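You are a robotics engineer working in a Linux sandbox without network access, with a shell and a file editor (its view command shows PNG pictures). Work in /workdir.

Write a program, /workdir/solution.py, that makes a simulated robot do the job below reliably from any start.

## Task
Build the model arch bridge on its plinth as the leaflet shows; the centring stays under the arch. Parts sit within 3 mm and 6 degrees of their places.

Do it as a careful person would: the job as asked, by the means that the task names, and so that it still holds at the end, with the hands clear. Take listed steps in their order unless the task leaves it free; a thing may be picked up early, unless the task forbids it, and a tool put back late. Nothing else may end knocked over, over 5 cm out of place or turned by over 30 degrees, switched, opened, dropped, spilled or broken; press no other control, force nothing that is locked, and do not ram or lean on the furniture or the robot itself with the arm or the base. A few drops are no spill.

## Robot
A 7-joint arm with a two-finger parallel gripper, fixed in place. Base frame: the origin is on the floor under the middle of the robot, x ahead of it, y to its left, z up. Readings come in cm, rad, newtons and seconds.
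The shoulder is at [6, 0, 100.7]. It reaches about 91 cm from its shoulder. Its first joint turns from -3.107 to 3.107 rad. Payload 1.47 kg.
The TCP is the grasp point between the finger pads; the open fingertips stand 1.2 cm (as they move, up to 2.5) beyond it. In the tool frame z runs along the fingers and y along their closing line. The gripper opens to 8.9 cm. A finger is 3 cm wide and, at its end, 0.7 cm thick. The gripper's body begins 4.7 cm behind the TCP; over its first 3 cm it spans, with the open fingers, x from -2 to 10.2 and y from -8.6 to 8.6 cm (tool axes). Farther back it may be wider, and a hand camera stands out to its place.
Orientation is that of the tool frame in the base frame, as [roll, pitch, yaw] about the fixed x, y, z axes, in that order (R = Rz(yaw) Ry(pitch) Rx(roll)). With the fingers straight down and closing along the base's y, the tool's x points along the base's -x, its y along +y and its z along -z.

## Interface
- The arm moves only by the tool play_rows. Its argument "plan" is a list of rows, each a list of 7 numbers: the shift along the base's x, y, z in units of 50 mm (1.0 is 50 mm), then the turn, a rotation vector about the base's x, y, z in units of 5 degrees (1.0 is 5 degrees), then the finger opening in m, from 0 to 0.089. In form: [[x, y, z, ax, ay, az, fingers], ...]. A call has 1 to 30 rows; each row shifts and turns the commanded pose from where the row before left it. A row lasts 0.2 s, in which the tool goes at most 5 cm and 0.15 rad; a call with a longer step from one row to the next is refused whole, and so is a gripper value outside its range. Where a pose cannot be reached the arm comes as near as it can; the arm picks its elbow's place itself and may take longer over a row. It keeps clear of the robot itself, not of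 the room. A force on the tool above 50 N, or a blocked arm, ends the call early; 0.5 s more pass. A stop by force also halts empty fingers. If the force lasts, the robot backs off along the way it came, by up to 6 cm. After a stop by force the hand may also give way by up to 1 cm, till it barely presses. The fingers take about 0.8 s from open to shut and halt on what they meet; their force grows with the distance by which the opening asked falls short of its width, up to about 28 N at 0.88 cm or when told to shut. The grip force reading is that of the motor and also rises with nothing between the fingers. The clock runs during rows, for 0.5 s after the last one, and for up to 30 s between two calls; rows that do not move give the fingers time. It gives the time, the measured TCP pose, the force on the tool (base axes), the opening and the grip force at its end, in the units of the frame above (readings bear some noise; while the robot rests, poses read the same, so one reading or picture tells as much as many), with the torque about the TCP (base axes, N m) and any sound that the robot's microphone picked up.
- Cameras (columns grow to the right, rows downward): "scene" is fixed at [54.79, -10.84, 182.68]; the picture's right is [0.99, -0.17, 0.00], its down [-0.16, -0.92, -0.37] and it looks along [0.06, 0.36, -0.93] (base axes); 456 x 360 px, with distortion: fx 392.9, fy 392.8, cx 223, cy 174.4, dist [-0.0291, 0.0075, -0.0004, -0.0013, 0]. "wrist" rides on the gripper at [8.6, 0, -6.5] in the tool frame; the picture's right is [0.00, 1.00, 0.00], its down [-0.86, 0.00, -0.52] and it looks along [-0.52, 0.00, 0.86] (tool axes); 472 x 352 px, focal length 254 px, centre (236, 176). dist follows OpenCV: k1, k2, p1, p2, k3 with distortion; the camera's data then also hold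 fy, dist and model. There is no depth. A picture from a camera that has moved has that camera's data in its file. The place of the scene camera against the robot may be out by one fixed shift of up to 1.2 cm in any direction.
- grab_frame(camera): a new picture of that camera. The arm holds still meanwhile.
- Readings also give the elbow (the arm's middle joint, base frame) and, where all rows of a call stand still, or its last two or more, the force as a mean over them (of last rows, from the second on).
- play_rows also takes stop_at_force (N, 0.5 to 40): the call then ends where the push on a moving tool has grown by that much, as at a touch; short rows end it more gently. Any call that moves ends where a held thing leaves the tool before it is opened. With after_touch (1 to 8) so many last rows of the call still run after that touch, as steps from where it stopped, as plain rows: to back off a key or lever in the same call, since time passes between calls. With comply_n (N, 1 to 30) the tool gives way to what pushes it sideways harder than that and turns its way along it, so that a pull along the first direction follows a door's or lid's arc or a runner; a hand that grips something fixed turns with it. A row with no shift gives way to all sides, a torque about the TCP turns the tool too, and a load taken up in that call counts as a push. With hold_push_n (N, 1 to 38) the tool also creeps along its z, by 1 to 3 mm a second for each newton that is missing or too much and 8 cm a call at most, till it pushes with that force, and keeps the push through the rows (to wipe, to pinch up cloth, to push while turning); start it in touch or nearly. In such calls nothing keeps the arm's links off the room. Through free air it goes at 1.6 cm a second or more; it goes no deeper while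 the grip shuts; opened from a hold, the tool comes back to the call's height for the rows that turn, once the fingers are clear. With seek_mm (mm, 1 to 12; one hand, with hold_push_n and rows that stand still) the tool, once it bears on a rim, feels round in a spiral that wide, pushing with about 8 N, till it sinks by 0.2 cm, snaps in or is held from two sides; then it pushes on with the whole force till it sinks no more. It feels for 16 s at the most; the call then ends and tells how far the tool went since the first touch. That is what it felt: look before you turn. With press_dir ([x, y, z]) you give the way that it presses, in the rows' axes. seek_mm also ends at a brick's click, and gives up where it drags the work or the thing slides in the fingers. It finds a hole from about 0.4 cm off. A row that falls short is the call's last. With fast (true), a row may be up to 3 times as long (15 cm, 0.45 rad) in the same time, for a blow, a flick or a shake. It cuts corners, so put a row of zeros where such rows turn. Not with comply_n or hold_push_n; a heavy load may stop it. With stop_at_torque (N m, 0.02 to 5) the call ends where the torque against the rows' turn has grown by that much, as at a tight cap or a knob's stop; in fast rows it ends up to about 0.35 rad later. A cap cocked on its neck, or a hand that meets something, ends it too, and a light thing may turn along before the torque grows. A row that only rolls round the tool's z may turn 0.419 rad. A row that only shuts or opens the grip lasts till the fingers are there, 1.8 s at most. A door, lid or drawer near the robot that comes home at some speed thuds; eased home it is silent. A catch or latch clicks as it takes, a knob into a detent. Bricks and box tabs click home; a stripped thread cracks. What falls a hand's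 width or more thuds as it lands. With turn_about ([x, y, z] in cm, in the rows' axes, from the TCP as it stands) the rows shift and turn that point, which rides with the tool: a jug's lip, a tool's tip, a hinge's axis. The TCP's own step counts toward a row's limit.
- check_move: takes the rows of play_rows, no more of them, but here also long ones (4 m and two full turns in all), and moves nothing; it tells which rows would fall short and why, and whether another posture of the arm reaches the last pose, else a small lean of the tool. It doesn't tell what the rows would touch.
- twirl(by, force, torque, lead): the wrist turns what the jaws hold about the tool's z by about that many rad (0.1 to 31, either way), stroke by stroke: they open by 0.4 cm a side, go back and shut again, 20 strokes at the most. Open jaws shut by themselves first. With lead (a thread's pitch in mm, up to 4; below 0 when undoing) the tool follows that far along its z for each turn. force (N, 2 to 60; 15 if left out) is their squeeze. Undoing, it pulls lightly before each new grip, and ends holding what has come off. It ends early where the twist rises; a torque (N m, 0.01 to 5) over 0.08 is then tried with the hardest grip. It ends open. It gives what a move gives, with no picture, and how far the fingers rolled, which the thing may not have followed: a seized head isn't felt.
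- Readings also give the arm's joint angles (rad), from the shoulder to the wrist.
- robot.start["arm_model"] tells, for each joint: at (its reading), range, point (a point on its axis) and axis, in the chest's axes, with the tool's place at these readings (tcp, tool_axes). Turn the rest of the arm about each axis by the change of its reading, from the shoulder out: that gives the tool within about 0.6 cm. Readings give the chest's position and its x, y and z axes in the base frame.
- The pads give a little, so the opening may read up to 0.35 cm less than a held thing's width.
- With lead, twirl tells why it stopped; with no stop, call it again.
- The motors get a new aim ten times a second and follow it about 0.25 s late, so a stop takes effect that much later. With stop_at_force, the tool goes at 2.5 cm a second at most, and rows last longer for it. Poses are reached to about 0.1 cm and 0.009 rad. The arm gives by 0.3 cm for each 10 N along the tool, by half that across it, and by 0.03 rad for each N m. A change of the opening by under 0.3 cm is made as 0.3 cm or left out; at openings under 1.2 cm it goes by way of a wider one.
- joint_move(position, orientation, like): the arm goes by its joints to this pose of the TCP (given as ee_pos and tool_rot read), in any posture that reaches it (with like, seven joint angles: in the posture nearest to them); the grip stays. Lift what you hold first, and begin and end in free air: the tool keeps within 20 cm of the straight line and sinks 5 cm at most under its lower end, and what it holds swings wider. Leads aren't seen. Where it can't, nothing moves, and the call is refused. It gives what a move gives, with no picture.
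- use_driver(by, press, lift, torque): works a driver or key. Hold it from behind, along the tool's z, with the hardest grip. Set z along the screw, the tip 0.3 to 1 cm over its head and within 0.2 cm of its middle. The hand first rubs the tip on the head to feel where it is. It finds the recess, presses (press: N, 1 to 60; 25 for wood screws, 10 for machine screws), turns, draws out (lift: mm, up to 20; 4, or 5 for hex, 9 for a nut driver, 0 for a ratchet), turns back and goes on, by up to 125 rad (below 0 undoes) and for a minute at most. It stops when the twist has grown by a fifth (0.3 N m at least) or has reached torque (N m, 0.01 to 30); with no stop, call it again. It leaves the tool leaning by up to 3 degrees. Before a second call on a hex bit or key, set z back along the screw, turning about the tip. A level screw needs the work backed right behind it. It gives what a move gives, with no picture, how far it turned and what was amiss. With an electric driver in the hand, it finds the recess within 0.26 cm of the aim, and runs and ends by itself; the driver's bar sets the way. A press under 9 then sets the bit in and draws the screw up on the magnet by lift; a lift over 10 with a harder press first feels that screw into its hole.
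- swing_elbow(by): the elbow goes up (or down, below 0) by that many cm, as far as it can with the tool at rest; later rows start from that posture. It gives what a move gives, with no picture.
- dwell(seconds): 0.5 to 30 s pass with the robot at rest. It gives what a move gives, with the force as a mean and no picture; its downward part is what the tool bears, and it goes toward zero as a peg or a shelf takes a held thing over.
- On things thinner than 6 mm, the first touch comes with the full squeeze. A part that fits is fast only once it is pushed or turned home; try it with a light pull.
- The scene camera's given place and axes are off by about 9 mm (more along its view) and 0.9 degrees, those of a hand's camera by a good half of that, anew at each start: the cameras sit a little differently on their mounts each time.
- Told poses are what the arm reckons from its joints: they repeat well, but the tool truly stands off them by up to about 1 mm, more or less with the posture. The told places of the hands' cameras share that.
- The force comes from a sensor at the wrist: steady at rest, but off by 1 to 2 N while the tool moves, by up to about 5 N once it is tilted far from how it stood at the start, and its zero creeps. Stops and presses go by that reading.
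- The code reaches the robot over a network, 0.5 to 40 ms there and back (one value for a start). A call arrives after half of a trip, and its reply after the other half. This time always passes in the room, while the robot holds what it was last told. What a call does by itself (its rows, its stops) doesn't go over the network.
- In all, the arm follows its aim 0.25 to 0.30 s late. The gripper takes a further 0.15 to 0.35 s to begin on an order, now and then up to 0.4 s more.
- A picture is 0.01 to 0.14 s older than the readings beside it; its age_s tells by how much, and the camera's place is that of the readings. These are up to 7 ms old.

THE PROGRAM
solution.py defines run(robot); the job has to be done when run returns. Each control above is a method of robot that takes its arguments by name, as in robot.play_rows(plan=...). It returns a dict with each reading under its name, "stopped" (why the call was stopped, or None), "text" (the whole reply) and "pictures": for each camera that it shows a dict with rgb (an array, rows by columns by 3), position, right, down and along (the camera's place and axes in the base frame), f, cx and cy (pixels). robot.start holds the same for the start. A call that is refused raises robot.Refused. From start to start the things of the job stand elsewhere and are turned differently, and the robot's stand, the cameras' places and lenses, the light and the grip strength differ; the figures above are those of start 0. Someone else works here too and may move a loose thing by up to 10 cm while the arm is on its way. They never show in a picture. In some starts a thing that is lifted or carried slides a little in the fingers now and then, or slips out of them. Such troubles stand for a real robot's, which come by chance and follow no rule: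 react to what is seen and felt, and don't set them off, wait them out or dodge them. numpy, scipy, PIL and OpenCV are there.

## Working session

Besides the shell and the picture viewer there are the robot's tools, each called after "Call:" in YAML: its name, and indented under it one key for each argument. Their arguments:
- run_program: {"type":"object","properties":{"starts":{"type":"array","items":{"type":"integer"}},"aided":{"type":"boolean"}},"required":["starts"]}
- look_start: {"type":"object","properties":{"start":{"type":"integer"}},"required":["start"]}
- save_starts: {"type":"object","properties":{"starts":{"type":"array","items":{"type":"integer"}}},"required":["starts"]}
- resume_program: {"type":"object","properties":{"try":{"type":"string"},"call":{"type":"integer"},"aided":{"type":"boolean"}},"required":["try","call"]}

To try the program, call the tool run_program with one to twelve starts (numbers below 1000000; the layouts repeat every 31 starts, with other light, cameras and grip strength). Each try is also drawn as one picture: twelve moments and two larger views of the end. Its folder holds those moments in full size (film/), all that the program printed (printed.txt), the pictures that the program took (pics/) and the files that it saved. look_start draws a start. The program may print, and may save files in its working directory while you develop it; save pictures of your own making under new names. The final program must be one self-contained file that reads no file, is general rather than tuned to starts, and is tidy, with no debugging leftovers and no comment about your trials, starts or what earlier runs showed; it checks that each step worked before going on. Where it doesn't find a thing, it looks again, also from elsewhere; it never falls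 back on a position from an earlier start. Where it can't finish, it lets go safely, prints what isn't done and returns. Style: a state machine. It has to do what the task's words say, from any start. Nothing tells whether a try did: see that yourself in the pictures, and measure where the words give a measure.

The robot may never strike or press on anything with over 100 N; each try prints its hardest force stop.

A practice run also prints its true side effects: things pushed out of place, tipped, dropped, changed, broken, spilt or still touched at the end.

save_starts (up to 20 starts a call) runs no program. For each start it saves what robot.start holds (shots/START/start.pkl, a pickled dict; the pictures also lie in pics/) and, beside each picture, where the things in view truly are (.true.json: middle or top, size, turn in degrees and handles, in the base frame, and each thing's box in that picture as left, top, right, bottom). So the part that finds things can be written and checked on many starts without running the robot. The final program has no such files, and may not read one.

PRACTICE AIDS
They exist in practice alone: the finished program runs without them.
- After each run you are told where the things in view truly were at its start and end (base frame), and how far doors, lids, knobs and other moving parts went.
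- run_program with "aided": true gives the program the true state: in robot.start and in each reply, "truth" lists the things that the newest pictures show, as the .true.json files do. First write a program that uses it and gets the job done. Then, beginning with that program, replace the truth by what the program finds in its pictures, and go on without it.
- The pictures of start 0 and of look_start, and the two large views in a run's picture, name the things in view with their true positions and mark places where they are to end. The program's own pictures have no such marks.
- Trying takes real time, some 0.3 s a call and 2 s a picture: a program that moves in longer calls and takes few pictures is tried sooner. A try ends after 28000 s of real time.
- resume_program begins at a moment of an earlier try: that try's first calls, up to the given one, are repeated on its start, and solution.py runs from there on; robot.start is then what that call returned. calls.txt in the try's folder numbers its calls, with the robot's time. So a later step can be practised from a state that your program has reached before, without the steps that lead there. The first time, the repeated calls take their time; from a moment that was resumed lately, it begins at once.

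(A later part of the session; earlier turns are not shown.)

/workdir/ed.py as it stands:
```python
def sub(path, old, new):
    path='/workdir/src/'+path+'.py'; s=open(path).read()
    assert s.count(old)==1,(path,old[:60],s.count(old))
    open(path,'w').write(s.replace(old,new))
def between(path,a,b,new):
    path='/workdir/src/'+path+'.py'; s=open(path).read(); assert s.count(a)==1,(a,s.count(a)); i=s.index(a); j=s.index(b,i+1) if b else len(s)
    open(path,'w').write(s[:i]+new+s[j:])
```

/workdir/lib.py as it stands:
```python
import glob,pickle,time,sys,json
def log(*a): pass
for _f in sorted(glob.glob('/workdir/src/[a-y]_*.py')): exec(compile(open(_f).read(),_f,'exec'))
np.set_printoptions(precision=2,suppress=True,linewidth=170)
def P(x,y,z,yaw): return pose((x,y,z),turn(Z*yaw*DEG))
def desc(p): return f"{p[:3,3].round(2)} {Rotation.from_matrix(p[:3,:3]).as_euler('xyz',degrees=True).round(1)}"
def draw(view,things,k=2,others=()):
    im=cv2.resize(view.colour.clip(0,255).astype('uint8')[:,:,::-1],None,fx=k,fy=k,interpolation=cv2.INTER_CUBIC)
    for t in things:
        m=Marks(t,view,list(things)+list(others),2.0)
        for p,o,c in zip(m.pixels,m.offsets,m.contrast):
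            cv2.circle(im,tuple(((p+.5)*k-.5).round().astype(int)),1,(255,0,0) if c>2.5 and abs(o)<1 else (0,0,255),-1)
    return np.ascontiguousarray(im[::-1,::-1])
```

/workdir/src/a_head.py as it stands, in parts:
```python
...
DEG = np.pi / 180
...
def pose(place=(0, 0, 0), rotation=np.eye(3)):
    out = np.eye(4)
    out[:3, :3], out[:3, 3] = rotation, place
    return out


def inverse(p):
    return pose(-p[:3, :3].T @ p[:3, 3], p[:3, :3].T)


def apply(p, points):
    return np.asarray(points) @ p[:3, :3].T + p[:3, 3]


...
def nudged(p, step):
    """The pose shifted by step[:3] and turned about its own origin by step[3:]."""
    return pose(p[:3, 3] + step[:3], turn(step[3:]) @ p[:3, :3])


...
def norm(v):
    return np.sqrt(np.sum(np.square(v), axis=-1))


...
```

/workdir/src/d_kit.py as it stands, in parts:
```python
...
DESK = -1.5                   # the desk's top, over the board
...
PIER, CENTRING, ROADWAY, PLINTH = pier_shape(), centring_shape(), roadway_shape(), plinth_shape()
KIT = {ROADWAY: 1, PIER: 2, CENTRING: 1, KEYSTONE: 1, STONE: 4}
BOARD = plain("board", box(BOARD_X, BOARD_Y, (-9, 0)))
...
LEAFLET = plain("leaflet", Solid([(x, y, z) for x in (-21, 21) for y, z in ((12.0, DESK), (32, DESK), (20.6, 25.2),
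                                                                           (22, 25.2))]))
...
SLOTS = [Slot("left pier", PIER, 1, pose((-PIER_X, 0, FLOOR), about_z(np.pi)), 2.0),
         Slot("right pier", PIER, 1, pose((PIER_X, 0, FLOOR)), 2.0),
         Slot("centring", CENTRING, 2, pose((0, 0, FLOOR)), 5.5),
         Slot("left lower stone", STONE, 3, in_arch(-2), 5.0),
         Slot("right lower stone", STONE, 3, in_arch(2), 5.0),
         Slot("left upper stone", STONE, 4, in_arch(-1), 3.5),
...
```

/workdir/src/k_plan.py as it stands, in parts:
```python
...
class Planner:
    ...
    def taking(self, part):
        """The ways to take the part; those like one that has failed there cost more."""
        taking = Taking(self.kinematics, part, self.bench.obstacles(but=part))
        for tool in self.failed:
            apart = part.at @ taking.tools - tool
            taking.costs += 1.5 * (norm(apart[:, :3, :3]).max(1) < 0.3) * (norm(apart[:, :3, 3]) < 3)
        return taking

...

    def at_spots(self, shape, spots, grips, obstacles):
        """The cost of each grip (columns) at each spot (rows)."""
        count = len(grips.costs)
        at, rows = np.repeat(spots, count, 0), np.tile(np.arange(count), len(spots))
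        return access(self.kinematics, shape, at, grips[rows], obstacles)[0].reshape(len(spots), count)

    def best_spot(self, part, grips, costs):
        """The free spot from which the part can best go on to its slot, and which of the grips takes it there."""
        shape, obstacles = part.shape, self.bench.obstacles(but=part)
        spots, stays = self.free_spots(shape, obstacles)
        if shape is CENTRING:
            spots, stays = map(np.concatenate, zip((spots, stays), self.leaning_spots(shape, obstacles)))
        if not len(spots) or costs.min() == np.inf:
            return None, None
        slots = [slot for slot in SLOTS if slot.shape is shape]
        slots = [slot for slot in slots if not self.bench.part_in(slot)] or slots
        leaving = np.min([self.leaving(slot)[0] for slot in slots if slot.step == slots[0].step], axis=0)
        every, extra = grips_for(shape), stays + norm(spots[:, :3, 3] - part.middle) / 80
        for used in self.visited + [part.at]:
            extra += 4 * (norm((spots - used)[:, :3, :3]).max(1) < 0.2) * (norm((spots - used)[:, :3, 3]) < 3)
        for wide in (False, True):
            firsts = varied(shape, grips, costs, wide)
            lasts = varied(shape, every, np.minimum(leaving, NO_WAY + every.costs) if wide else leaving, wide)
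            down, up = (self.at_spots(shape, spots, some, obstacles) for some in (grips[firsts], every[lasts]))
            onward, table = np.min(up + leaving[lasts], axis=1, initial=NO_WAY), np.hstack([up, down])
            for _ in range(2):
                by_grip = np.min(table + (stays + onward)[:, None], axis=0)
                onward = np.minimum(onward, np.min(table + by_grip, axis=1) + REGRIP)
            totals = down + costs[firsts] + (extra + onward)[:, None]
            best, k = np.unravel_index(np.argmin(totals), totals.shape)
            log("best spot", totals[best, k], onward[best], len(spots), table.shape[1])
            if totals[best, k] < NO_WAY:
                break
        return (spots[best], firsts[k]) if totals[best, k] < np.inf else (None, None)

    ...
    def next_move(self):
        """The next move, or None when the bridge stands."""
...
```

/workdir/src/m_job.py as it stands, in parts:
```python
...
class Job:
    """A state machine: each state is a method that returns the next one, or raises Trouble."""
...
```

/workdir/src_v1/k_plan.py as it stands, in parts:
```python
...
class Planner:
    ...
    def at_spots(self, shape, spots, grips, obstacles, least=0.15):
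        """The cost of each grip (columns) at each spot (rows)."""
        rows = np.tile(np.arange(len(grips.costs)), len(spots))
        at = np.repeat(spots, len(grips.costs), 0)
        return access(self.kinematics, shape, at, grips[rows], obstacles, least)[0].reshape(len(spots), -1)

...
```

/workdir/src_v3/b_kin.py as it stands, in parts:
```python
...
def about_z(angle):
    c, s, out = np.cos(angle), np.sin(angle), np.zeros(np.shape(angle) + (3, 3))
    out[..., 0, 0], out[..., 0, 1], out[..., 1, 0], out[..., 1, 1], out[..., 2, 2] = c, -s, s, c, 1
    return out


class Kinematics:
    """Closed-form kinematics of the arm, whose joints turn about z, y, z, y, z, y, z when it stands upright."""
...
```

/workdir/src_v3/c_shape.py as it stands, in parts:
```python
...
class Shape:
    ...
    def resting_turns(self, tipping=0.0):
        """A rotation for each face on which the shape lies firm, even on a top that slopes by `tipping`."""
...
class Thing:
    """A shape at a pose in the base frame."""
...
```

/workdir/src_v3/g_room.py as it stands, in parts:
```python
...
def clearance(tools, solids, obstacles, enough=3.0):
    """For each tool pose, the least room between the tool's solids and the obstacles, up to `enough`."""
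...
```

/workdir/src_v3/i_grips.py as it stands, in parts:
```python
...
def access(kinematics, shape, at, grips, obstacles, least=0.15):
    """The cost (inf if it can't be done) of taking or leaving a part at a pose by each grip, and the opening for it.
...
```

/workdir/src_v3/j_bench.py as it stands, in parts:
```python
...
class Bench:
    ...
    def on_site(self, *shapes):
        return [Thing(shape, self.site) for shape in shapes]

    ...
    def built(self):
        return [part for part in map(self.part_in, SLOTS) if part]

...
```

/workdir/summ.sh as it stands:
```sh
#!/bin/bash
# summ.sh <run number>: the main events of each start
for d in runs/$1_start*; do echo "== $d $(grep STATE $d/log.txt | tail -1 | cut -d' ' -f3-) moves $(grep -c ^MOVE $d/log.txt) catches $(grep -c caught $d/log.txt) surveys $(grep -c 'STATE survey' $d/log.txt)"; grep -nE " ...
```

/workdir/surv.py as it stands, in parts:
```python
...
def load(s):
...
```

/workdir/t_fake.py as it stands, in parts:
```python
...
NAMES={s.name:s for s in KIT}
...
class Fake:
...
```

Call:
run_program:
  starts: [131,132,133,134,136,137,138,139,142,144,130,140]
  aided: true

```text
start 131: the program ran to its end; ended at 659 s after 407 calls; force stops 0; side effects: none; picture: runs/018_start131/film.png
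truly, at the start (base frame, cm): bridge pier middle [40.4, 46.0, 86.8], turned -1.0 degrees; bridge pier middle [84.3, 6.2, 86.8], turned -83.0 degrees; arch centring middle [37.8, 36.4, 84.7], turned -42.0 degrees; arch stone middle [29.7, 33.4, 82.9], turned 154.0 degrees; arch stone middle [34.0, 23.3, 82.9], turned 91.0 degrees; arch stone middle [69.4, 2.3, 82.9], turned -47.0 degrees; arch stone middle [66.8, -10.0, 82.9], turned -117.0 degrees; keystone middle [78.7, -2.9, 83.1], turned 149.0 degrees; roadway middle [48.4, 12.4, 82.4], turned -44.0 degrees; model board middle [55.5, 19.4, 80.7], turned -45.0 degrees; bridge plinth middle [57.6, 21.6, 82.3], turned -45.0 degrees
truly, at the end (base frame, cm): bridge pier middle [50.5, 28.7, 88.0], turned 134.0 degrees; bridge pier middle [64.5, 14.3, 88.0], turned -46.0 degrees; arch centring middle [57.5, 21.5, 85.9], turned 134.0 degrees; arch stone middle [62.0, 16.9, 87.5], turned 134.0 degrees; arch stone middle [52.7, 26.1, 87.6], turned -46.0 degrees; arch stone middle [55.0, 24.1, 89.6], turned -46.0 degrees; arch stone middle [59.9, 18.9, 89.7], turned 134.0 degrees; keystone middle [57.4, 21.6, 90.6], turned 134.0 degrees; roadway middle [57.4, 21.5, 93.4], turned 134.0 degrees; model board middle [55.5, 19.4, 80.7], turned -45.0 degrees; bridge plinth middle [57.4, 21.5, 82.3], turned -46.0 degrees; bridge leaflet middle [73.2, 37.1, 93.3], turned -45.0 degrees
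truly, parts that move: label printer print key slides from 0 (shut) to 3 (open) mm: -0 at the start, -0 to -0 on the way, -0 at the end
The bridge stands.

start 132: the program ran to its end; ended at 653 s after 387 calls; force stops 0; side effects: none; picture: runs/018_start132/film.png
truly, at the start (base frame, cm): bridge pier middle [41.2, 55.4, 86.8], turned -35.0 degrees; bridge pier middle [85.8, 9.6, 86.8], turned 31.0 degrees; arch centring middle [37.8, 43.5, 84.7], turned -42.0 degrees; arch stone middle [28.3, 40.3, 82.9], turned -51.0 degrees; arch stone middle [35.9, 31.7, 82.9], turned 56.0 degrees; arch stone middle [77.2, 5.9, 82.9], turned 111.0 degrees; arch stone middle [71.8, -4.9, 82.9], turned -55.0 degrees; keystone middle [70.9, 13.0, 83.1], turned -68.0 degrees; roadway middle [48.4, 19.4, 82.4], turned -44.0 degrees; model board middle [55.5, 26.5, 80.7], turned -45.0 degrees; bridge plinth middle [57.6, 28.6, 82.3], turned -45.0 degrees; bridge leaflet middle [73.2, 44.2, 93.3], turned -45.0 degrees
truly, at the end (base frame, cm): bridge pier middle [64.7, 21.5, 88.0], turned -45.0 degrees; bridge pier middle [50.5, 35.7, 88.0], turned 135.0 degrees; arch centring middle [57.6, 28.6, 85.9], turned -45.0 degrees; arch stone middle [62.2, 24.1, 87.5], turned -45.0 degrees; arch stone middle [55.1, 31.2, 89.6], turned 135.0 degrees; arch stone middle [53.1, 33.3, 87.6], turned -45.0 degrees; arch stone middle [60.2, 26.1, 89.6], turned 135.0 degrees; keystone middle [57.6, 28.7, 90.6], turned 135.0 degrees; roadway middle [57.6, 28.6, 93.4], turned -45.0 degrees; model board middle [55.5, 26.5, 80.7], turned -45.0 degrees; bridge plinth middle [57.6, 28.6, 82.3], turned -45.0 degrees; bridge leaflet middle [73.2, 44.2, 93.3],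 turned -45.0 degrees
truly, parts that move: label printer print key slides from 0 (shut) to 3 (open) mm: -0 at the start, -0 to -0 on the way, -0 at the end
take: the arch stone doesn't come up
The bridge stands.

start 133: the program ran to its end; ended at 662 s after 386 calls; force stops 0; side effects: none; picture: runs/018_start133/film.png
truly, at the start (base frame, cm): bridge pier middle [43.9, 52.3, 86.8], turned -116.0 degrees; bridge pier middle [74.7, 19.7, 86.8], turned 169.0 degrees; arch centring middle [31.1, 48.1, 84.7], turned 144.0 degrees; arch stone middle [23.8, 40.2, 82.9], turned 59.0 degrees; arch stone middle [29.5, 36.3, 82.9], turned -25.0 degrees; arch stone middle [59.8, 8.8, 82.9], turned -42.0 degrees; arch stone middle [70.8, -5.0, 81.8], turned -101.0 degrees; keystone middle [73.5, 8.9, 83.1], turned -74.0 degrees; roadway middle [44.9, 23.0, 82.4], turned -44.0 degrees; bridge plinth middle [54.1, 32.2, 82.3], turned -45.0 degrees; model board middle [52.0, 30.1, 80.7], turned -45.0 degrees; bridge leaflet middle [69.6, 47.7, 93.3], turned -45.0 degrees
truly, at the end (base frame, cm): bridge pier middle [47.0, 39.3, 88.0], turned 134.0 degrees; bridge pier middle [61.1, 25.0, 88.0], turned -46.0 degrees; arch centring middle [54.1, 32.2, 85.9], turned -46.0 degrees; arch stone middle [56.5, 29.5, 89.7], turned 134.0 degrees; arch stone middle [51.6, 34.7, 89.6], turned 134.0 degrees; arch stone middle [58.6, 27.5, 87.5], turned 134.0 degrees; arch stone middle [49.5, 36.8, 87.5], turned 134.0 degrees; keystone middle [54.1, 32.3, 90.6], turned 134.0 degrees; roadway middle [54.0, 32.2, 93.4], turned -45.0 degrees; bridge plinth middle [54.0, 32.1, 82.3], turned -46.0 degrees; model board middle [52.0, 30.1, 80.7], turned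 -45.0 degrees; bridge leaflet middle [69.6, 47.7, 93.3], turned -45.0 degrees
truly, parts that move: label printer print key slides from 0 (shut) to 3 (open) mm: -0 at the start, -0 to -0 on the way, -0 at the end
line_up: the arm was stopped (the held thing left the tool; the commanded pose is now the measured one)
The bridge stands.

start 134: the program ran to its end; ended at 810 s after 492 calls; force stops 0; side effects: none; picture: runs/018_start134/film.png
truly, at the start (base frame, cm): bridge pier middle [43.1, 53.2, 86.8], turned -114.0 degrees; bridge pier middle [86.8, 4.4, 86.8], turned 43.0 degrees; arch centring middle [37.8, 36.4, 84.7], turned -42.0 degrees; arch stone middle [29.6, 34.9, 82.9], turned 174.0 degrees; arch stone middle [34.3, 27.2, 82.9], turned -48.0 degrees; arch stone middle [60.3, -3.5, 82.9], turned 72.0 degrees; arch stone middle [66.7, -8.3, 82.9], turned -73.0 degrees; keystone middle [76.0, -3.5, 83.1], turned 131.0 degrees; roadway middle [48.4, 12.4, 82.4], turned -44.0 degrees; model board middle [55.5, 19.4, 80.7], turned -45.0 degrees; bridge plinth middle [57.6, 21.6, 82.3], turned -45.0 degrees; bridge leaflet middle [73.2, 37.1, 93.3], turned -45.0 degrees
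truly, at the end (base frame, cm): bridge pier middle [50.6, 28.8, 88.0], turned 135.0 degrees; bridge pier middle [64.8, 14.6, 88.0], turned -45.0 degrees; arch centring middle [57.7, 21.6, 85.9], turned 135.0 degrees; arch stone middle [62.3, 17.1, 87.5], turned 135.0 degrees; arch stone middle [53.2, 26.3, 87.5], turned 135.0 degrees; arch stone middle [55.2, 24.2, 89.6], turned 135.0 degrees; arch stone middle [60.2, 19.1, 89.7], turned 135.0 degrees; keystone middle [57.8, 21.7, 90.6], turned 134.0 degrees; roadway middle [57.7, 21.7, 93.4], turned -45.0 degrees; model board middle [55.5, 19.4, 80.7], turned -45.0 degrees; bridge plinth middle [57.7, 21.7, 82.3], turned -45.0 degrees; bridge leaflet middle [73.2, 37.1, 93.3], turned -45.0 degrees
truly, parts that move: label printer print key slides from 0 (shut) to 3 (open) mm: -0 at the start, -0 to -0 on the way, -0 at the end; label printer z key slides from 0 (shut) to 3 (open) mm: -0 at the start, -0 to -0 on the way, -0 at the end
lower: the arch stone doesn't go into its place
take: the keystone doesn't come up
The bridge stands.

start 136: the program ran to its end; ended at 591 s after 352 calls; force stops 0; side effects: none; picture: runs/018_start136/film.png
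truly, at the start (base frame, cm): bridge pier middle [45.6, 48.2, 86.8], turned 32.0 degrees; bridge pier middle [85.1, 4.5, 86.8], turned 172.0 degrees; arch centring middle [37.8, 36.4, 84.7], turned -42.0 degrees; arch stone middle [31.2, 32.7, 82.9], turned 118.0 degrees; arch stone middle [34.3, 27.2, 82.9], turned -48.0 degrees; arch stone middle [61.2, -0.1, 82.9], turned 113.0 degrees; arch stone middle [76.2, -7.0, 82.9], turned -175.0 degrees; keystone middle [69.9, 1.9, 83.1], turned 148.0 degrees; roadway middle [48.4, 12.4, 82.4], turned -44.0 degrees; loan card middle [41.0, 62.2, 80.1], turned -135.0 degrees; bridge plinth middle [57.6, 21.6, 82.3], turned -45.0 degrees; ink pad middle [34.6, 74.2, 80.8], turned -45.0 degrees
truly, at the end (base frame, cm): bridge pier middle [50.6, 28.8, 88.0], turned 134.0 degrees; bridge pier middle [64.7, 14.5, 88.0], turned -46.0 degrees; arch centring middle [57.7, 21.6, 85.9], turned -45.0 degrees; arch stone middle [62.2, 17.0, 87.5], turned 134.0 degrees; arch stone middle [55.2, 24.2, 89.6], turned 135.0 degrees; arch stone middle [60.2, 19.1, 89.7], turned -46.0 degrees; arch stone middle [53.2, 26.2, 87.5], turned -45.0 degrees; keystone middle [57.8, 21.7, 90.6], turned 134.0 degrees; roadway middle [57.7, 21.6, 93.4], turned -46.0 degrees; model board middle [55.5, 19.4, 80.7], turned -45.0 degrees; bridge plinth middle [57.7, 21.6, 82.3], turned -46.0 degrees; bridge leaflet middle [73.2, 37.1, 93.3], turned -45.0 degrees
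truly, parts that move: label printer print key slides from 0 (shut) to 3 (open) mm: -0 at the start, -0 to -0 on the way, -0 at the end
The bridge stands.

start 137: the program ran to its end; ended at 598 s after 345 calls; force stops 0; side effects: none; picture: runs/018_start137/film.png
truly, at the start (base frame, cm): bridge pier middle [41.9, 59.9, 86.8], turned 104.0 degrees; bridge pier middle [86.3, 11.7, 86.8], turned 82.0 degrees; arch centring middle [35.9, 48.5, 84.7], turned 15.0 degrees; arch stone middle [28.3, 40.3, 82.9], turned -51.0 degrees; arch stone middle [33.4, 31.8, 82.9], turned -143.0 degrees; arch stone middle [78.3, 4.9, 82.9], turned 139.0 degrees; arch stone middle [74.2, -6.6, 81.8], turned 123.0 degrees; keystone middle [62.8, 3.1, 83.1], turned -119.0 degrees; roadway middle [48.4, 19.4, 82.4], turned -44.0 degrees; model board middle [55.5, 26.5, 80.7], turned -45.0 degrees; bridge plinth middle [57.6, 28.6, 82.3], turned -45.0 degrees
truly, at the end (base frame, cm): bridge pier middle [64.6, 21.6, 88.0], turned -45.0 degrees; bridge pier middle [50.5, 35.9, 88.0], turned 135.0 degrees; arch centring middle [57.5, 28.7, 85.9], turned -45.0 degrees; arch stone middle [60.1, 26.2, 89.7], turned -45.0 degrees; arch stone middle [62.1, 24.1, 87.5], turned -45.0 degrees; arch stone middle [55.1, 31.3, 89.6], turned -45.0 degrees; arch stone middle [53.0, 33.3, 87.5], turned -45.0 degrees; keystone middle [57.6, 28.8, 90.6], turned -46.0 degrees; roadway middle [57.6, 28.7, 93.4], turned 135.0 degrees; model board middle [55.5, 26.5, 80.7], turned -45.0 degrees; bridge plinth middle [57.5, 28.7, 82.3], turned -45.0 degrees; bridge leaflet middle [73.2, 44.2, 93.3], turned -45.0 degrees
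truly, parts that move: label printer print key slides from 0 (shut) to 3 (open) mm: -0 at the start, -0 to -0 on the way, -0 at the end; label printer z key slides from 0 (shut) to 3 (open) mm: -0 at the start, -0 to -0 on the way, -0 at the end; label printer r key slides from 0 (shut) to 3 (open) mm: -0 at the start, -0 to -0 on the way, -0 at the end
The bridge stands.

start 138: the program ran to its end; ended at 719 s after 427 calls; force stops 0; side effects: none; picture: runs/018_start138/film.png
truly, at the start (base frame, cm): bridge pier middle [45.9, 49.9, 86.8], turned -98.0 degrees; bridge pier middle [79.6, 17.1, 86.8], turned 144.0 degrees; arch centring middle [37.8, 43.5, 84.7], turned -42.0 degrees; arch stone middle [28.3, 40.3, 82.9], turned -51.0 degrees; arch stone middle [36.1, 32.6, 82.9], turned 117.0 degrees; arch stone middle [64.1, 8.1, 82.9], turned 104.0 degrees; arch stone middle [59.4, 3.5, 82.9], turned 48.0 degrees; keystone middle [74.1, 10.2, 83.1], turned 45.0 degrees; roadway middle [48.4, 19.4, 82.4], turned -44.0 degrees; bridge plinth middle [57.6, 28.6, 82.3], turned -45.0 degrees; model board middle [55.5, 26.5, 80.7], turned -45.0 degrees; bridge leaflet middle [73.4, 44.8, 93.3], turned -46.0 degrees
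truly, at the end (base frame, cm): bridge pier middle [64.7, 21.5, 88.0], turned -45.0 degrees; bridge pier middle [50.5, 35.7, 88.0], turned 135.0 degrees; arch centring middle [57.6, 28.7, 85.9], turned -45.0 degrees; arch stone middle [62.2, 24.0, 87.5], turned -45.0 degrees; arch stone middle [53.1, 33.3, 87.6], turned -45.0 degrees; arch stone middle [55.1, 31.2, 89.7], turned 135.0 degrees; arch stone middle [60.1, 26.1, 89.6], turned 135.0 degrees; keystone middle [57.7, 28.6, 90.6], turned 135.0 degrees; roadway middle [57.6, 28.6, 93.4], turned 135.0 degrees; model board middle [55.5, 26.5, 80.7], turned -45.0 degrees; bridge plinth middle [57.6, 28.6, 82.3], turned -45.0 degrees; bridge leaflet middle [73.4, 44.8, 93.3], turned -46.0 degrees
truly, parts that move: label printer print key slides from 0 (shut) to 3 (open) mm: -0 at the start, -0 to -0 on the way, -0 at the end
approach: a part is no longer where it was
approach: a part is no longer where it was
The bridge stands.

start 139: the program ran to its end; ended at 628 s after 367 calls; force stops 0; side effects: none; picture: runs/018_start139/film.png
truly, at the start (base frame, cm): bridge pier middle [33.7, 56.7, 86.8], turned 133.0 degrees; bridge pier middle [77.1, 15.6, 86.8], turned 22.0 degrees; arch centring middle [27.2, 47.0, 84.7], turned -42.0 degrees; arch stone middle [20.1, 42.6, 82.9], turned -137.0 degrees; arch stone middle [25.0, 35.4, 82.9], turned -172.0 degrees; arch stone middle [49.5, 8.5, 82.9], turned -23.0 degrees; arch stone middle [66.5, 6.9, 82.9], turned -120.0 degrees; keystone middle [62.0, 0.4, 83.1], turned -26.0 degrees; roadway middle [37.8, 23.0, 82.4], turned -44.0 degrees; bridge plinth middle [47.0, 32.2, 82.3], turned -45.0 degrees; model board middle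 [44.9, 30.1, 80.7], turned -45.0 degrees
truly, at the end (base frame, cm): bridge pier middle [54.1, 25.0, 88.0], turned -45.0 degrees; bridge pier middle [39.9, 39.2, 88.0], turned 135.0 degrees; arch centring middle [47.0, 32.2, 85.9], turned 135.0 degrees; arch stone middle [42.5, 36.7, 87.6], turned 135.0 degrees; arch stone middle [49.5, 29.6, 89.6], turned 135.0 degrees; arch stone middle [44.5, 34.7, 89.7], turned -45.0 degrees; arch stone middle [51.6, 27.6, 87.5], turned 135.0 degrees; keystone middle [47.0, 32.1, 90.6], turned 135.0 degrees; roadway middle [47.0, 32.0, 93.4], turned 135.0 degrees; model board middle [44.9, 30.1, 80.7], turned -45.0 degrees; bridge plinth middle [47.0, 32.1, 82.3], turned -45.0 degrees; bridge leaflet middle [62.6, 47.7, 93.3], turned -45.0 degrees
truly, parts that move: label printer print key slides from 0 (shut) to 3 (open) mm: -0 at the start, -0 to -0 on the way, -0 at the end
The bridge stands.

start 142: the program ran to its end; ended at 665 s after 397 calls; force stops 0; side effects: none; picture: runs/018_start142/film.png
truly, at the start (base frame, cm): bridge pier middle [44.9, 55.5, 86.8], turned -150.0 degrees; bridge pier middle [84.8, 18.2, 86.8], turned 128.0 degrees; arch centring middle [37.8, 50.6, 84.7], turned -42.0 degrees; arch stone middle [30.3, 49.2, 82.9], turned 133.0 degrees; arch stone middle [33.9, 36.8, 82.9], turned 27.0 degrees; arch stone middle [74.0, 15.4, 82.9], turned -62.0 degrees; arch stone middle [65.0, 6.4, 82.9], turned -61.0 degrees; keystone middle [80.0, 11.5, 83.1], turned 70.0 degrees; roadway middle [48.4, 26.5, 82.4], turned -44.0 degrees; model board middle [55.5, 33.6, 80.7], turned -45.0 degrees
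truly, at the end (base frame, cm): bridge pier middle [64.6, 28.5, 88.0], turned -45.0 degrees; bridge pier middle [50.5, 42.8, 88.0], turned 135.0 degrees; arch centring middle [57.6, 35.7, 85.9], turned 135.0 degrees; arch stone middle [62.1, 31.1, 87.5], turned 135.0 degrees; arch stone middle [55.0, 38.2, 89.7], turned 135.0 degrees; arch stone middle [60.0, 33.1, 89.6], turned 135.0 degrees; arch stone middle [53.0, 40.3, 87.5], turned -45.0 degrees; keystone middle [57.5, 35.7, 90.6], turned -45.0 degrees; roadway middle [57.5, 35.6, 93.4], turned -45.0 degrees; model board middle [55.5, 33.6, 80.7], turned -45.0 degrees; bridge plinth middle [57.5, 35.6, 82.3], turned -45.0 degrees; bridge leaflet middle [73.2, 51.2, 93.3], turned -45.0 degrees
The bridge stands.

start 144: the program ran to its end; ended at 594 s after 353 calls; force stops 0; side effects: none; picture: runs/018_start144/film.png
truly, at the start (base frame, cm): bridge pier middle [40.9, 52.2, 86.8], turned 164.0 degrees; bridge pier middle [80.3, 12.9, 86.8], turned -145.0 degrees; arch centring middle [34.3, 40.0, 84.7], turned -42.0 degrees; arch stone middle [24.7, 36.8, 82.9], turned -51.0 degrees; arch stone middle [27.9, 29.9, 82.9], turned 156.0 degrees; arch stone middle [75.5, 6.4, 82.9], turned -105.0 degrees; arch stone middle [63.4, -6.7, 82.9], turned -97.0 degrees; keystone middle [65.5, 5.3, 83.1], turned -22.0 degrees; roadway middle [44.9, 15.9, 82.4], turned -44.0 degrees; loan card middle [37.5, 65.8, 80.1], turned -135.0 degrees; bridge plinth middle [54.1, 25.1, 82.3], turned -45.0 degrees; model board middle [52.0, 23.0, 80.7], turned -45.0 degrees
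truly, at the end (base frame, cm): bridge pier middle [47.0, 32.3, 88.0], turned 134.0 degrees; bridge pier middle [61.2, 17.9, 88.0], turned -46.0 degrees; arch centring middle [54.0, 25.2, 85.9], turned 134.0 degrees; arch stone middle [58.7, 20.6, 87.5], turned -46.0 degrees; arch stone middle [51.6, 27.7, 89.7], turned -46.0 degrees; arch stone middle [49.6, 29.8, 87.6], turned -46.0 degrees; arch stone middle [56.7, 22.7, 89.6], turned 134.0 degrees; keystone middle [54.1, 25.2, 90.6], turned 135.0 degrees; roadway middle [54.1, 25.1, 93.4], turned -46.0 degrees; model board middle [52.0, 23.0, 80.7], turned -45.0 degrees; bridge plinth middle [54.1, 25.1, 82.3], turned -46.0 degrees; bridge leaflet middle [69.6, 40.6, 93.3], turned -45.0 degrees
truly, parts that move: label printer print key slides from 0 (shut) to 3 (open) mm: -0 at the start, -0 to -0 on the way, -0 at the end
The bridge stands.

start 130: the program ran to its end; ended at 902 s after 483 calls; force stops 0; side effects: none; picture: runs/018_start130/film.png
truly, at the start (base frame, cm): bridge pier middle [44.8, 40.5, 86.8], turned 76.0 degrees; bridge pier middle [91.8, 15.3, 82.2], turned 123.0 degrees; arch centring middle [35.9, 37.0, 84.7], turned 124.0 degrees; arch stone middle [26.2, 30.3, 82.9], turned 24.0 degrees; arch stone middle [32.5, 24.9, 82.9], turned -50.0 degrees; arch stone middle [63.4, 1.7, 82.9], turned 7.0 degrees; arch stone middle [74.9, -10.8, 82.4], turned -95.0 degrees; keystone middle [84.1, -4.4, 81.8], turned -59.0 degrees; roadway middle [48.4, 12.4, 82.4], turned -44.0 degrees; bridge plinth middle [57.6, 21.6, 82.3], turned -45.0 degrees; model board middle [55.5, 19.4, 80.7], turned -45.0 degrees
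truly, at the end (base frame, cm): bridge pier middle [50.5, 28.8, 88.0], turned 135.0 degrees; bridge pier middle [64.7, 14.5, 88.0], turned -45.0 degrees; arch centring middle [57.6, 21.7, 85.9], turned -45.0 degrees; arch stone middle [53.0, 26.3, 87.5], turned -45.0 degrees; arch stone middle [62.2, 17.1, 87.5], turned -46.0 degrees; arch stone middle [55.1, 24.3, 89.7], turned 135.0 degrees; arch stone middle [60.1, 19.1, 89.6], turned 134.0 degrees; keystone middle [57.6, 21.6, 90.6], turned 134.0 degrees; roadway middle [57.5, 21.6, 93.4], turned -45.0 degrees; model board middle [55.5, 19.4, 80.7], turned -45.0 degrees; bridge plinth middle [57.6, 21.6, 82.3], turned -45.0 degrees; bridge leaflet middle [73.6, 37.6, 93.3], turned -45.0 degrees
truly, parts that move: label printer print key slides from 0 (shut) to 3 (open) mm: -0 at the start, -0 to -0 on the way, -0 at the end
approach: a part is no longer where it was
The bridge stands.

start 140: the program ran to its end; ended at 583 s after 214 calls; force stops 0; side effects: none; picture: runs/018_start140/film.png
truly, at the start (base frame, cm): bridge pier middle [42.6, 59.7, 86.8], turned -158.0 degrees; bridge pier middle [84.5, 35.5, 82.2], turned -11.0 degrees; arch centring middle [34.3, 54.1, 84.7], turned -42.0 degrees; arch stone middle [26.0, 53.3, 82.9], turned -121.0 degrees; arch stone middle [33.3, 45.9, 82.9], turned -121.0 degrees; arch stone middle [72.9, 24.7, 82.9], turned -131.0 degrees; arch stone middle [62.2, 14.8, 82.9], turned 144.0 degrees; keystone middle [71.6, 14.3, 83.1], turned -11.0 degrees; roadway middle [44.9, 30.1, 82.4], turned -44.0 degrees; bridge plinth middle [54.1, 39.2, 82.3], turned -45.0 degrees; model board middle [52.0, 37.1, 80.7], turned -45.0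 degrees; bridge leaflet middle [69.6, 54.8, 93.3], turned -45.0 degrees
truly, at the end (base frame, cm): bridge pier middle [47.1, 46.4, 88.0], turned 135.0 degrees; bridge pier middle [84.5, 35.5, 82.2], turned -11.0 degrees; arch centring middle [34.3, 54.1, 84.7], turned -42.0 degrees; arch stone middle [26.0, 53.3, 82.9], turned -121.0 degrees; arch stone middle [33.3, 45.9, 82.9], turned -121.0 degrees; arch stone middle [72.9, 24.7, 82.9], turned -131.0 degrees; arch stone middle [62.2, 14.8, 82.9], turned 144.0 degrees; keystone middle [71.6, 14.3, 83.1], turned -11.0 degrees; roadway middle [44.9, 30.1, 82.4], turned -44.0 degrees; bridge plinth middle [54.1, 39.3, 82.3], turned -45.0 degrees; model board middle [52.0, 37.1, 80.7], turned -45.0 degrees; bridge leaflet middle [69.6, 54.8, 93.3], turned -45.0 degrees; loan card middle [37.5, 79.9, 80.1], turned -135.0 degrees
truly, parts that move: label printer print key slides from 0 (shut) to 3 (open) mm: -0 at the start, -0 to -0 on the way, -0 at the end
choose: no part can be reached
choose: no part can be reached
choose: no part can be reached
choose: no part can be reached
choose: no part can be reached
choose: no part can be reached
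choose: no part can be reached
choose: no part can be reached
choose: no part can be reached
choose: no part can be reached
choose: no part can be reached
choose: no part can be reached
choose: no part can be reached
choose: no part can be reached
choose: no part can be reached
choose: no part can be reached
choose: no part can be reached
choose: no part can be reached
choose: no part can be reached
choose: no part can be reached
choose: no part can be reached
Not done: right pier, centring, left lower stone, right lower stone, left upper stone, right upper stone, keystone, roadway
```

```bash
cd /workdir && cp -r src src_v4 && ./summ.sh 018 5 | cut -c1-160; grep -nE "found pier|table|best spot|MOVE|refit pier" runs/018_start140/log.txt | head -30 | cut -c1-220
```

```text
== runs/018_start130 893.500 [real 1811 cpu 213 call 469] moves 14 catches 0 surveys 1
102:TROUBLE a part is no longer where it was
612:JUDGE worst 2.0
== runs/018_start131 650.000 [real 1416 cpu 113 call 394] moves 9 catches 3 surveys 1
501:JUDGE worst 2.3
== runs/018_start132 641.100 [real 1390 cpu 118 call 373] moves 10 catches 0 surveys 1
325:   call 255 play_rows stopped in row 5: the held thing left the tool; the commande None []
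327:TROUBLE the arch stone doesn't come up
505:JUDGE worst 1.6
== runs/018_start133 652.400 [real 1425 cpu 126 call 377] moves 10 catches 0 surveys 1
244:   call 195 joint_move the held thing left the tool; the commanded pose is now the  None []
246:TROUBLE the arm was stopped (the held thing left the tool; the commanded pose is now the measured one)
502:JUDGE worst 2.3
== runs/018_start134 801.500 [real 1664 cpu 131 call 476] moves 12 catches 5 surveys 1
297:TROUBLE the arch stone doesn't go into its place
493:   call 397 play_rows stopped in row 5: the held thing left the tool; the commande None []
495:TROUBLE the keystone doesn't come up
611:JUDGE worst 1.1
== runs/018_start136 582.800 [real 1309 cpu 109 call 339] moves 9 catches 0 surveys 1
459:JUDGE worst 1.5
== runs/018_start137 584.900 [real 1295 cpu 109 call 335] moves 9 catches 0 surveys 1
442:JUDGE worst 1.5
== runs/018_start138 707.300 [real 1488 cpu 138 call 417] moves 11 catches 0 surveys 2
342:TROUBLE a part is no longer where it was
460:TROUBLE a part is no longer where it was
554:JUDGE worst 1.6
== runs/018_start139 616.300 [real 1343 cpu 107 call 357] moves 9 catches 1 surveys 1
469:JUDGE worst 1.1
== runs/018_start140 583.500 [real 1356 cpu 374 call 214] moves 1 catches 0 surveys 1
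93:TROUBLE no part can be reached
111:TROUBLE no part can be reached
129:TROUBLE no part can be reached
147:TROUBLE no part can be reached
165:TROUBLE no part can be reached
== runs/018_start142 651.700 [real 1371 cpu 111 call 380] moves 9 catches 0 surveys 1
505:JUDGE worst 1.5
== runs/018_start144 584.500 [real 1297 cpu 109 call 340] moves 9 catches 0 surveys 1
452:JUDGE worst 2.1
22:found pier mid[-22.62   6.32   5.38] rpy[  -0.4    0.2 -112.8] err[0.04 0.02 0.08]
24:found pier mid[24.09 18.8   0.8 ] rpy[-89.7  -0.4  33.7] err[0.02 0.06 0.21]
41:table ['left pier', 'right pier'] [[0.16, 0.16], [13.43, 13.43]]
42:MOVE pier mid[-22.62   6.32   5.38] rpy[  -0.4    0.2 -112.8] err[0.04 0.02 0.08] -> left pier kind 19 open 6.2 | z[ 0.06  0.17 -0.98] x[0.4 0.9 0.2] tcp[-22.8   5.8   8.3] | z[ 0.17 -0.   -0.98] x[ 1.  -0.   0.2] tcp
46:  refit pier 0.942 [-0.015 -0.008  0.02  -0.004  0.003  0.007]
51:  refit pier 0.950 [ 0.036  0.002 -0.018  0.002 -0.005  0.003]
87:  refit pier 0.948 [-0.002  0.009  0.001  0.003 -0.003  0.003]
90:table ['right pier'] [[13.43]]
91:best spot inf 40.000 74 92
92:best spot inf 10.998 74 1066
105:  refit pier 0.944 [-0.005  0.002  0.005  0.001 -0.001  0.001]
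108:table ['right pier'] [[13.43]]
109:best spot inf 40.000 74 92
110:best spot inf 10.971 74 1066
123:  refit pier 0.943 [-0.005  0.005  0.001  0.001 -0.001  0.001]
126:table ['right pier'] [[13.43]]
127:best spot inf 40.000 74 92
128:best spot inf 10.952 74 1066
141:  refit pier 0.939 [-0.006  0.003  0.003  0.    -0.    -0.001]
144:table ['right pier'] [[13.43]]
145:best spot inf 40.000 74 92
146:best spot inf 10.929 74 1066
159:  refit pier 0.939 [-0.004  0.003  0.002  0.    -0.    -0.   ]
162:table ['right pier'] [[13.43]]
163:best spot inf 40.000 74 92
164:best spot inf 10.922 74 1066
177:  refit pier 0.938 [-0.007  0.001  0.007  0.     0.001  0.   ]
180:table ['right pier'] [[13.43]]
181:best spot inf 40.000 74 92
182:best spot inf 10.922 74 1066
```

Call:
look_start:
  start: 140

```text
time_s: 0.0
ee_pos: [38.6, 36.91, 109.53]
tool_rot: [3.14, 0.002, -3.141]
ft_force: [0.0, 0.0, 0.0]
moment: [0.0, 0.01, 0.0]
grip_width: 8.87
grip_force: 0.1
joint angles: [0.846, 0.052, 0.0, 1.611, 0.0, 1.477, -2.295]
elbow: [10.5, 5.11, 129.71]
chest position: [-0.01, 0.0, 100.7]
chest axes: [[1.0, 0.0, 0.0], [0.0, 1.0, 0.0], [0.0, 0.0, 1.0]]
pictures: runs/019_start140/pics/000_scene.png, runs/019_start140/pics/000_wrist.png
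```

View /workdir/runs/019_start140/pics/000_scene.png

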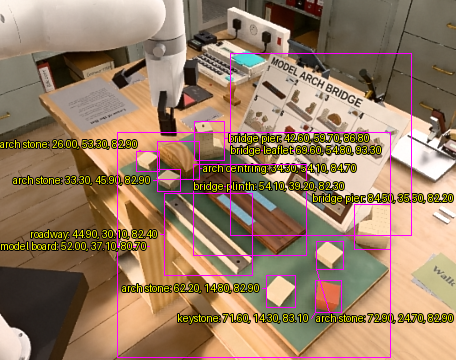

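```bash
cd /workdir && cat mklay.py; sed -n 225,300p runs/018_start134/log.txt | grep -vE "refit|picture|steady" | cut -c1-200
```

```text
# stores each layout's perceived starting state in lay/
from lib import *
import os
for f in sorted(glob.glob('runs/*/rec.pkl')):
    s=int(f.split('start')[1].split('/')[0])%31
    if os.path.exists(f'lay/{s}.pkl'): continue
    r=pickle.load(open(f,'rb')); x=next((x for x in r['rec'] if len(x['parts'])==9),None)
    if x: pickle.dump(dict(start=r['start'],site=x['site'],parts=x['parts']),open(f'lay/{s}.pkl','wb')); print(s)
if len(sys.argv)>1:
    import surv
    for s in map(int,sys.argv[1:]):
        views,tags,pl,T,d=surv.load(s); known=[]; site=pl.at
        fx=[surv.Thing(x,site) for x in (surv.BOARD,surv.DESK_TOP,surv.PLINTH,surv.LEAFLET)]
        for shape in surv.KIT: known+=surv.find_parts(shape,surv.KIT[shape],views,site,fx,known,((-46,46),(-21,26)))
        print(s,len(known))
        if len(known)==9: pickle.dump(dict(start=d['start'],site=site,parts=[(k.shape.name,k.at) for k in known]),open(f'lay/{s%31}.pkl','wb'))
misses left pier[-0.4 -0.2  0.2]0.4 right pier[0.3 0.1 0.2]0.2 centring[-0.1 -0.4  0.3]0.5 right lower stone[-0.  -0.   0.1]0.1
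STATE choose 326.700 [real 783 cpu 69 call 186]
table ['left lower stone', 'left upper stone', 'right upper stone'] [[2.79, 100.9, 100.9], [3.35, 100.99, 100.99], [2.86, 100.98, 100.98]]
MOVE arch stone mid[-20.5  -12.58   1.3 ] rpy[  0.4  -0.6 176.8] err[-0.06  0.02 -0.07] -> left lower stone kind 58 open 6.2 | z[ 0.63 -0.04 -0.77] x[-0.8  0.  -0.6] tcp[-22.2 -12.5   3.4] | z[ 0.14 -
STATE approach 326.700 [real 791 cpu 76 call 186]
  part arch stone mid[-20.55 -12.62   1.19] rpy[ -0.1   0.3 176.9] err[-0.12  0.03 -0.17] 0.922
  part arch stone mid[-20.4  -12.63   1.16] rpy[ -0.2   0.7 176.8] err[-0.02 -0.08 -0.2 ] 0.934
STATE take 348.100 [real 816 cpu 76 call 194]
  width 4.390 27.900 [0.5 0.5 1.3]
  held [0.91, 0.62, 0.62, 0.34, 0.62, 0.16, 0.34, 0.62, 0.71, 0.62, 0.5, 0.61] [ 0.065 -0.039 -0.037 -0.002  0.002  0.002]
STATE line_up 352.000 [real 825 cpu 77 call 198]
  access [1.344] [6.19]
  route 3
  held [0.24, 0.42, 0.91, 0.86, 0.91, 0.54, 0.79, 0.19, 0.19, 0.34, 0.4, 0.51] [ 0.644 -0.054  0.851  0.013  0.141 -0.015]
  hover miss [-0.547  0.504  0.721  0.093  0.105 -0.016] [-0.017 -0.052 -0.006 -0.     0.002 -0.001]
  held [0.94] [ 0.01   0.001  0.002  0.004  0.005 -0.004]
  hover miss [-0.02   0.019 -0.041 -0.001  0.008 -0.002] [ 0.026 -0.009  0.031  0.001 -0.002 -0.002]
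  access [1.153] [6.19]
STATE lower 362.200 [real 850 cpu 78 call 207]
  gap 0.635 [0.208 0.209 0.602] [0.01 0.02 0.01]
  caught [ 0.762 -0.084  3.104] [-2.713 -1.829 -0.025]
STATE line_up 374.100 [real 877 cpu 78 call 213]
  access [1.153] [6.19]
  held [0.96] [ 0.007 -0.002  0.006  0.002  0.005 -0.002]
  hover miss [ 0.03  -0.047 -0.012  0.001  0.005 -0.004] [-0.056 -0.004 -0.034  0.     0.     0.003]
STATE lower 377.000 [real 885 cpu 78 call 217]
  gap 0.528 [-0.078  0.347  1.102] [ 0.04  0.07 -0.01]
  caught [-1.644 -0.529  3.989] [-2.508 -3.121 -0.031]
STATE line_up 389.200 [real 912 cpu 78 call 223]
  access [1.141] [6.19]
  held [0.96] [ 0.006 -0.     0.004  0.001  0.005 -0.   ]
  hover miss [ 0.008 -0.049 -0.072  0.003  0.005 -0.001] [-0.016  0.006  0.01  -0.001 -0.001  0.001]
STATE lower 391.900 [real 919 cpu 78 call 227]
  gap 0.559 [0.35  0.352 0.504] [-0.05 -0.02  0.01]
  caught [ 0.339 -0.37   3.3  ] [-2.04  -2.478 -0.025]
STATE line_up 404.200 [real 950 cpu 78 call 233]
  access [1.129] [6.19]
  held [0.96] [ 0.001  0.001  0.008 -0.     0.003  0.001]
  hover miss [ 0.022  0.006 -0.082  0.006 -0.001 -0.   ] [-0.005 -0.031  0.031 -0.004  0.003  0.001]
STATE lower 407.000 [real 957 cpu 78 call 237]
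  gap 0.503 [0.351 0.211 0.403] [-0.02 -0.04  0.  ]
  caught [ 0.2   -0.796  3.296] [-2.583 -0.382 -0.015]
STATE line_up 419.400 [real 983 cpu 78 call 243]
  access [1.12] [6.19]
  held [0.94] [0.002 0.001 0.005 0.    0.003 0.   ]
  hover miss [-0.036 -0.019 -0.042 -0.002  0.001 -0.   ] [ 0.035 -0.043 -0.011  0.002  0.001  0.001]
STATE lower 422.200 [real 990 cpu 79 call 247]
  gap 0.472 [ 0.49  -0.075  1.002] [0.01 0.03 0.01]
  caught [ 0.69  -0.442  3.901] [-4.151 -1.719 -0.031]
TROUBLE the arch stone doesn't go into its place
STATE recover 434.700 [real 1019 cpu 79 call 253]
STATE put_aside 438.300 [real 1026 cpu 79 call 255]
best spot 3.209 1.182 360 57
```

```bash
cd /workdir && cat > t_state.py <<'E'
# t_state.py <run> <idx>: a Job on the fake in a recorded state
import lib,t_fake
from lib import *
def state(run,i):
    r=pickle.load(open(f'/workdir/runs/{run}/rec.pkl','rb')); x=r['rec'][i]
    f=t_fake.Fake(r['start']); job=f.job=Job(f); b=job.bench
    b.site=x['site']; b.plinth.at=x['plinth']; b.parts=[Thing(t_fake.NAMES[n],a) for n,a in x['parts']]
    return job
def layout(run,i):
    r=pickle.load(open(f'/workdir/runs/{run}/rec.pkl','rb')); x=r['rec'][i]
    return dict(start=r['start'],site=x['site'],parts=x['parts'])
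E
cat > t_x.py <<'E'
from t_state import *
job=state('018_start140',25); b=job.bench; P=job.planner
part=[p for p in b.parts if p.shape is PIER and p not in b.built()][0]
t=P.taking(part); print('askew',t.askew,'n',(t.costs<np.inf).sum())
S=inverse(b.site)
print('shoulder',apply(S,P.kinematics.shoulder))
for k in np.argsort(t.costs)[:40]:
    if t.costs[k]<np.inf:
        tl=S@part.at@t.tools[k]; g=t.grips.tools[k]
        print(k,t.grips.kinds[k],round(t.costs[k],2),'z',tl[:3,2].round(2),'x',tl[:3,0].round(2),'tcp',tl[:3,3].round(1),'in part: z',g[:3,2].round(2),g[:3,3].round(1))
for p in b.parts: print(p.shape.name,apply(S,p.middle).round(1))
E
OMP_NUM_THREADS=1 python t_x.py; OMP_NUM_THREADS=1 python t_fake.py 16 | cut -c1-400
```

```text
askew True n 1
shoulder [ -6.35 -61.88  18.95]
8707 232 5.43 z [-0.3   0.71 -0.64] x [-0.26  0.58  0.77] tcp [26.9 14.2  2.8] in part: z [0.   0.64 0.77] [ 0.  -2.  -0.1]
roadway [  0.  -13.1   0.9]
pier [24.1 18.8  0.8]
centring [-24.5  -3.5   3.2]
keystone [30.  -5.4  1.5]
arch stone [-29.8  -9.9   1.3]
arch stone [23.6  2.9  1.4]
arch stone [-19.4 -10.    1.4]
arch stone [ 23.  -11.6   1.3]
pier [-10.    0.1   6.5]
layout 16
put_aside: no free way for the arm
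The bridge stands.
   y/z -5/11 5/28 5/8 5/11 -5/14 -5/19 -0/18 -10/15 -12/12 -10/15 -5/16 -13/16
   moves 12 troubles 1 time 496 legs 34 | pier[24, 19, 1]>[-22, 5, 2][ 0. -1.  0.] k232 t50/50 ASKEW10 ; pier[-22, 5, 2]>[-24, 5, 2][-0. -1.  0.] k163 t0/0 ; pier[-24, 5, 2]>[-24, 5, 5][0. 0. 1.] k124 t29/59
   cpu 93
```

```bash
cd /workdir && python mklay.py && cat > t_x.py <<'E'
from lib import *
for L in range(31):
    d=pickle.load(open(f'lay/{L}.pkl','rb')); S=inverse(d['site']); sh=apply(S,Kinematics(d['start']).shoulder)
    o=[]
    for n,a in d['parts']:
        s={s.name:s for s in KIT}[n]; p=S@a; m=apply(p,s.middle); tilt=np.arccos(p[2,2])/DEG
        if (n=='pier' and m[0]>0) or tilt>5: o.append(f"{n[-5:]}({m[0]:.0f},{m[1]:.0f}) r{norm(m-sh):.0f}"+(f" T{tilt:.0f}" if tilt>5 else ''))
    print(L,'sh',sh[:2].round(),' '.join(o))
E
python t_x.py
```

```text
15
18
20
0 sh [-21. -62.] pier(37,7) r91 T17
1 sh [ -1. -55.] pier(26,7) r69 stone(36,1) r69 T29
2 sh [-22. -57.] pier(28,9) r83 stone(37,0) r84 T90
3 sh [-16. -52.] pier(30,15) r83 T14
4 sh [-11. -57.] pier(31,6) r77
5 sh [-21. -52.] pier(29,12) r82 stone(38,-11) r75 T77
6 sh [-21. -52.] pier(29,20) r89 T90 stone(37,0) r80 T77 stone(35,-11) r72 T28
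7 sh [-21. -52.] pier(30,8) r80
8 sh [-16. -57.] pier(33,7) r82
9 sh [-11. -57.] pier(23,6) r73 stone(38,-15) r68 T78
10 sh [-21. -52.] pier(33,8) r82
11 sh [-21. -52.] pier(25,5) r75
12 sh [-21. -52.] pier(31,7) r80
13 sh [-16. -57.] pier(32,8) r82 stone(37,-13) r71 T78
14 sh [-16. -57.] pier(24,7) r77
15 sh [ -6. -52.] pier(33,9) r74
16 sh [ -6. -62.] pier(24,19) r88 T90
17 sh [-21. -57.] pier(32,6) r84
18 sh [-11. -62.] pier(32,7) r82
19 sh [-16. -57.] pier(23,5) r75 pier(-31,18) r78 T90
20 sh [-16. -52.] pier(27,10) r77
21 sh [-11. -52.] pier(33,6) r74
22 sh [-11. -62.] pier(24,6) r77
23 sh [ -1. -52.] pier(32,12) r73
24 sh [-21. -62.] pier(25,5) r82 stone(38,-2) r86 T77
25 sh [-26. -47.] pier(27,15) r83 stone(37,-2) r80 T77
26 sh [ -6. -52.] pier(29,19) r81 T90
27 sh [ -6. -52.] pier(31,6) r70 stone(35,-6) r65 T32
28 sh [-21. -57.] pier(31,11) r87
29 sh [-21. -57.] pier(33,16) r92 stone(35,-17) r72 T32
30 sh [-11. -52.] pier(20,9) r69
```

```bash
cd /workdir && cat > t_far.py <<'E'
# t_far.py <mode> <n> <layouts>: can the hard pier be fetched, with measuring noise (mode 0) or lying anywhere near (mode 1)?
from t_state import *
mode,n=int(sys.argv[1]),int(sys.argv[2])
for L in map(int,sys.argv[3:]):
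    d=pickle.load(open(f'lay/{L}.pkl','rb')); S=inverse(d['site']); rnd=np.random.default_rng(L); out=[]
    for k in range(n):
        f=t_fake.Fake(d['start']); job=f.job=Job(f); b=job.bench; b.site=b.plinth.at=d['site']
        b.parts=[Thing(t_fake.NAMES[n_],a) for n_,a in d['parts']]
        piers=sorted([p for p in b.parts if p.shape is PIER],key=lambda p:apply(S,p.middle)[0]); piers[0].at=b.site@SLOTS[0].ways[0]; p=piers[1]; at0=p.at
        if mode==0: p.at=nudged(p.at,rnd.normal(size=6)*np.repeat([.1,.008],3))
        else:
            rests=[R for R in PIER.resting_turns(5*DEG) if R[2,2]<.9]
            while True:
                Q=about_z(rnd.uniform(-np.pi,np.pi))@rests[rnd.integers(len(rests))]; o=np.r_[rnd.uniform(23,38),rnd.uniform(15,21),0]-Q@PIER.middle; o[2]=DESK-(PIER.corners@Q[2]).min()
                p.at=b.site@pose(o,Q)
                if clearance(p.at,[(s,0.) for s in PIER.solids],b.on_site(BOARD,LEAFLET))[0]>.1: break
        t=time.time(); res='X'
        for tries in range(4):
            try: m=job.planner.next_move(); res=f"{tries}{'a' if m.askew else ''}{'' if m.part is p else '?'}"; break
            except Trouble:
                if not hasattr(job.planner,'daring'): break
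        m_=apply(S,p.middle)
        out.append(res+(f"[({m_[0]:.0f},{m_[1]:.0f}) r{norm(p.middle-job.planner.kinematics.shoulder):.0f} up{(S@p.at)[2,:3].round(0)} top{np.arctan2(*(S@p.at)[1::-1,2])/DEG:.0f}]" if mode and res=='X' else ''))
    print(L,' '.join(out),flush=True)
E
python - <<'E'
from ed import *
sub('k_plan',"access(self.kinematics, shape, at, grips[rows], obstacles)[0].reshape","access(self.kinematics, shape, at, grips[rows], obstacles, least)[0].reshape")
sub('k_plan',"def at_spots(self, shape, spots, grips, obstacles):","def at_spots(self, shape, spots, grips, obstacles, least):")
sub('k_plan',"""            down, up = (self.at_spots(shape, spots, some, obstacles) for some in (grips[firsts], every[lasts]))
""","""            down = self.at_spots(shape, spots, grips[firsts], obstacles, 0.04)
            up = self.at_spots(shape, spots, every[lasts], obstacles, 0.15)
""")
E
export OMP_NUM_THREADS=1; time (python t_far.py 0 8 16 6 29 0 > v/f1.txt 2>&1 & python t_far.py 1 8 16 6 26 8 > v/f2.txt 2>&1; wait); cat v/f1.txt v/f2.txt
```

```text
16 X X X X X X X X
6 0a 0a 0a 0a 0a 0a 0a 0a
29 0a 0a 0a 0a 0a 0a 0a 0a
0 0 0 0 0 0 0 0 0
16 X[(35,16) r90 up[-1. -0.  0.] top127] X[(25,19) r89 up[ 1. -0. -0.] top-110] X[(27,21) r91 up[-1.  0.  0.] top-38] X[(35,16) r90 up[ 0. -1.  0.] top153] X[(37,21) r95 up[ 1. -0. -0.] top-9] X[(31,20) r91 up[ 1. -0. -0.] top-4] X[(33,17) r90 up[ 0. -1.  0.] top-161] X[(30,19) r90 up[-0. -1.  0.] top-19]
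6 0 0a X[(30,20) r90 up[-1. -0.  0.] top-136] 0a 0 0a 0a 0a
26 0 X[(26,18) r79 up[-1.  0.  0.] top-119] 0 0a 0 X[(37,21) r86 up[ 1.  0. -0.] top-30] 0a 0a
8 0a 0a 0a X[(33,20) r93 up[0. 1. 0.] top-52] X[(29,17) r89 up[0. 1. 0.] top155] X[(32,16) r89 up[0. 1. 0.] top-48] X[(34,20) r93 up[-1.  0.  0.] top-48] X[(37,19) r95 up[-0.  1.  0.] top109]
real	7m14.417s
user	13m8.212s
sys	0m2.874s
```

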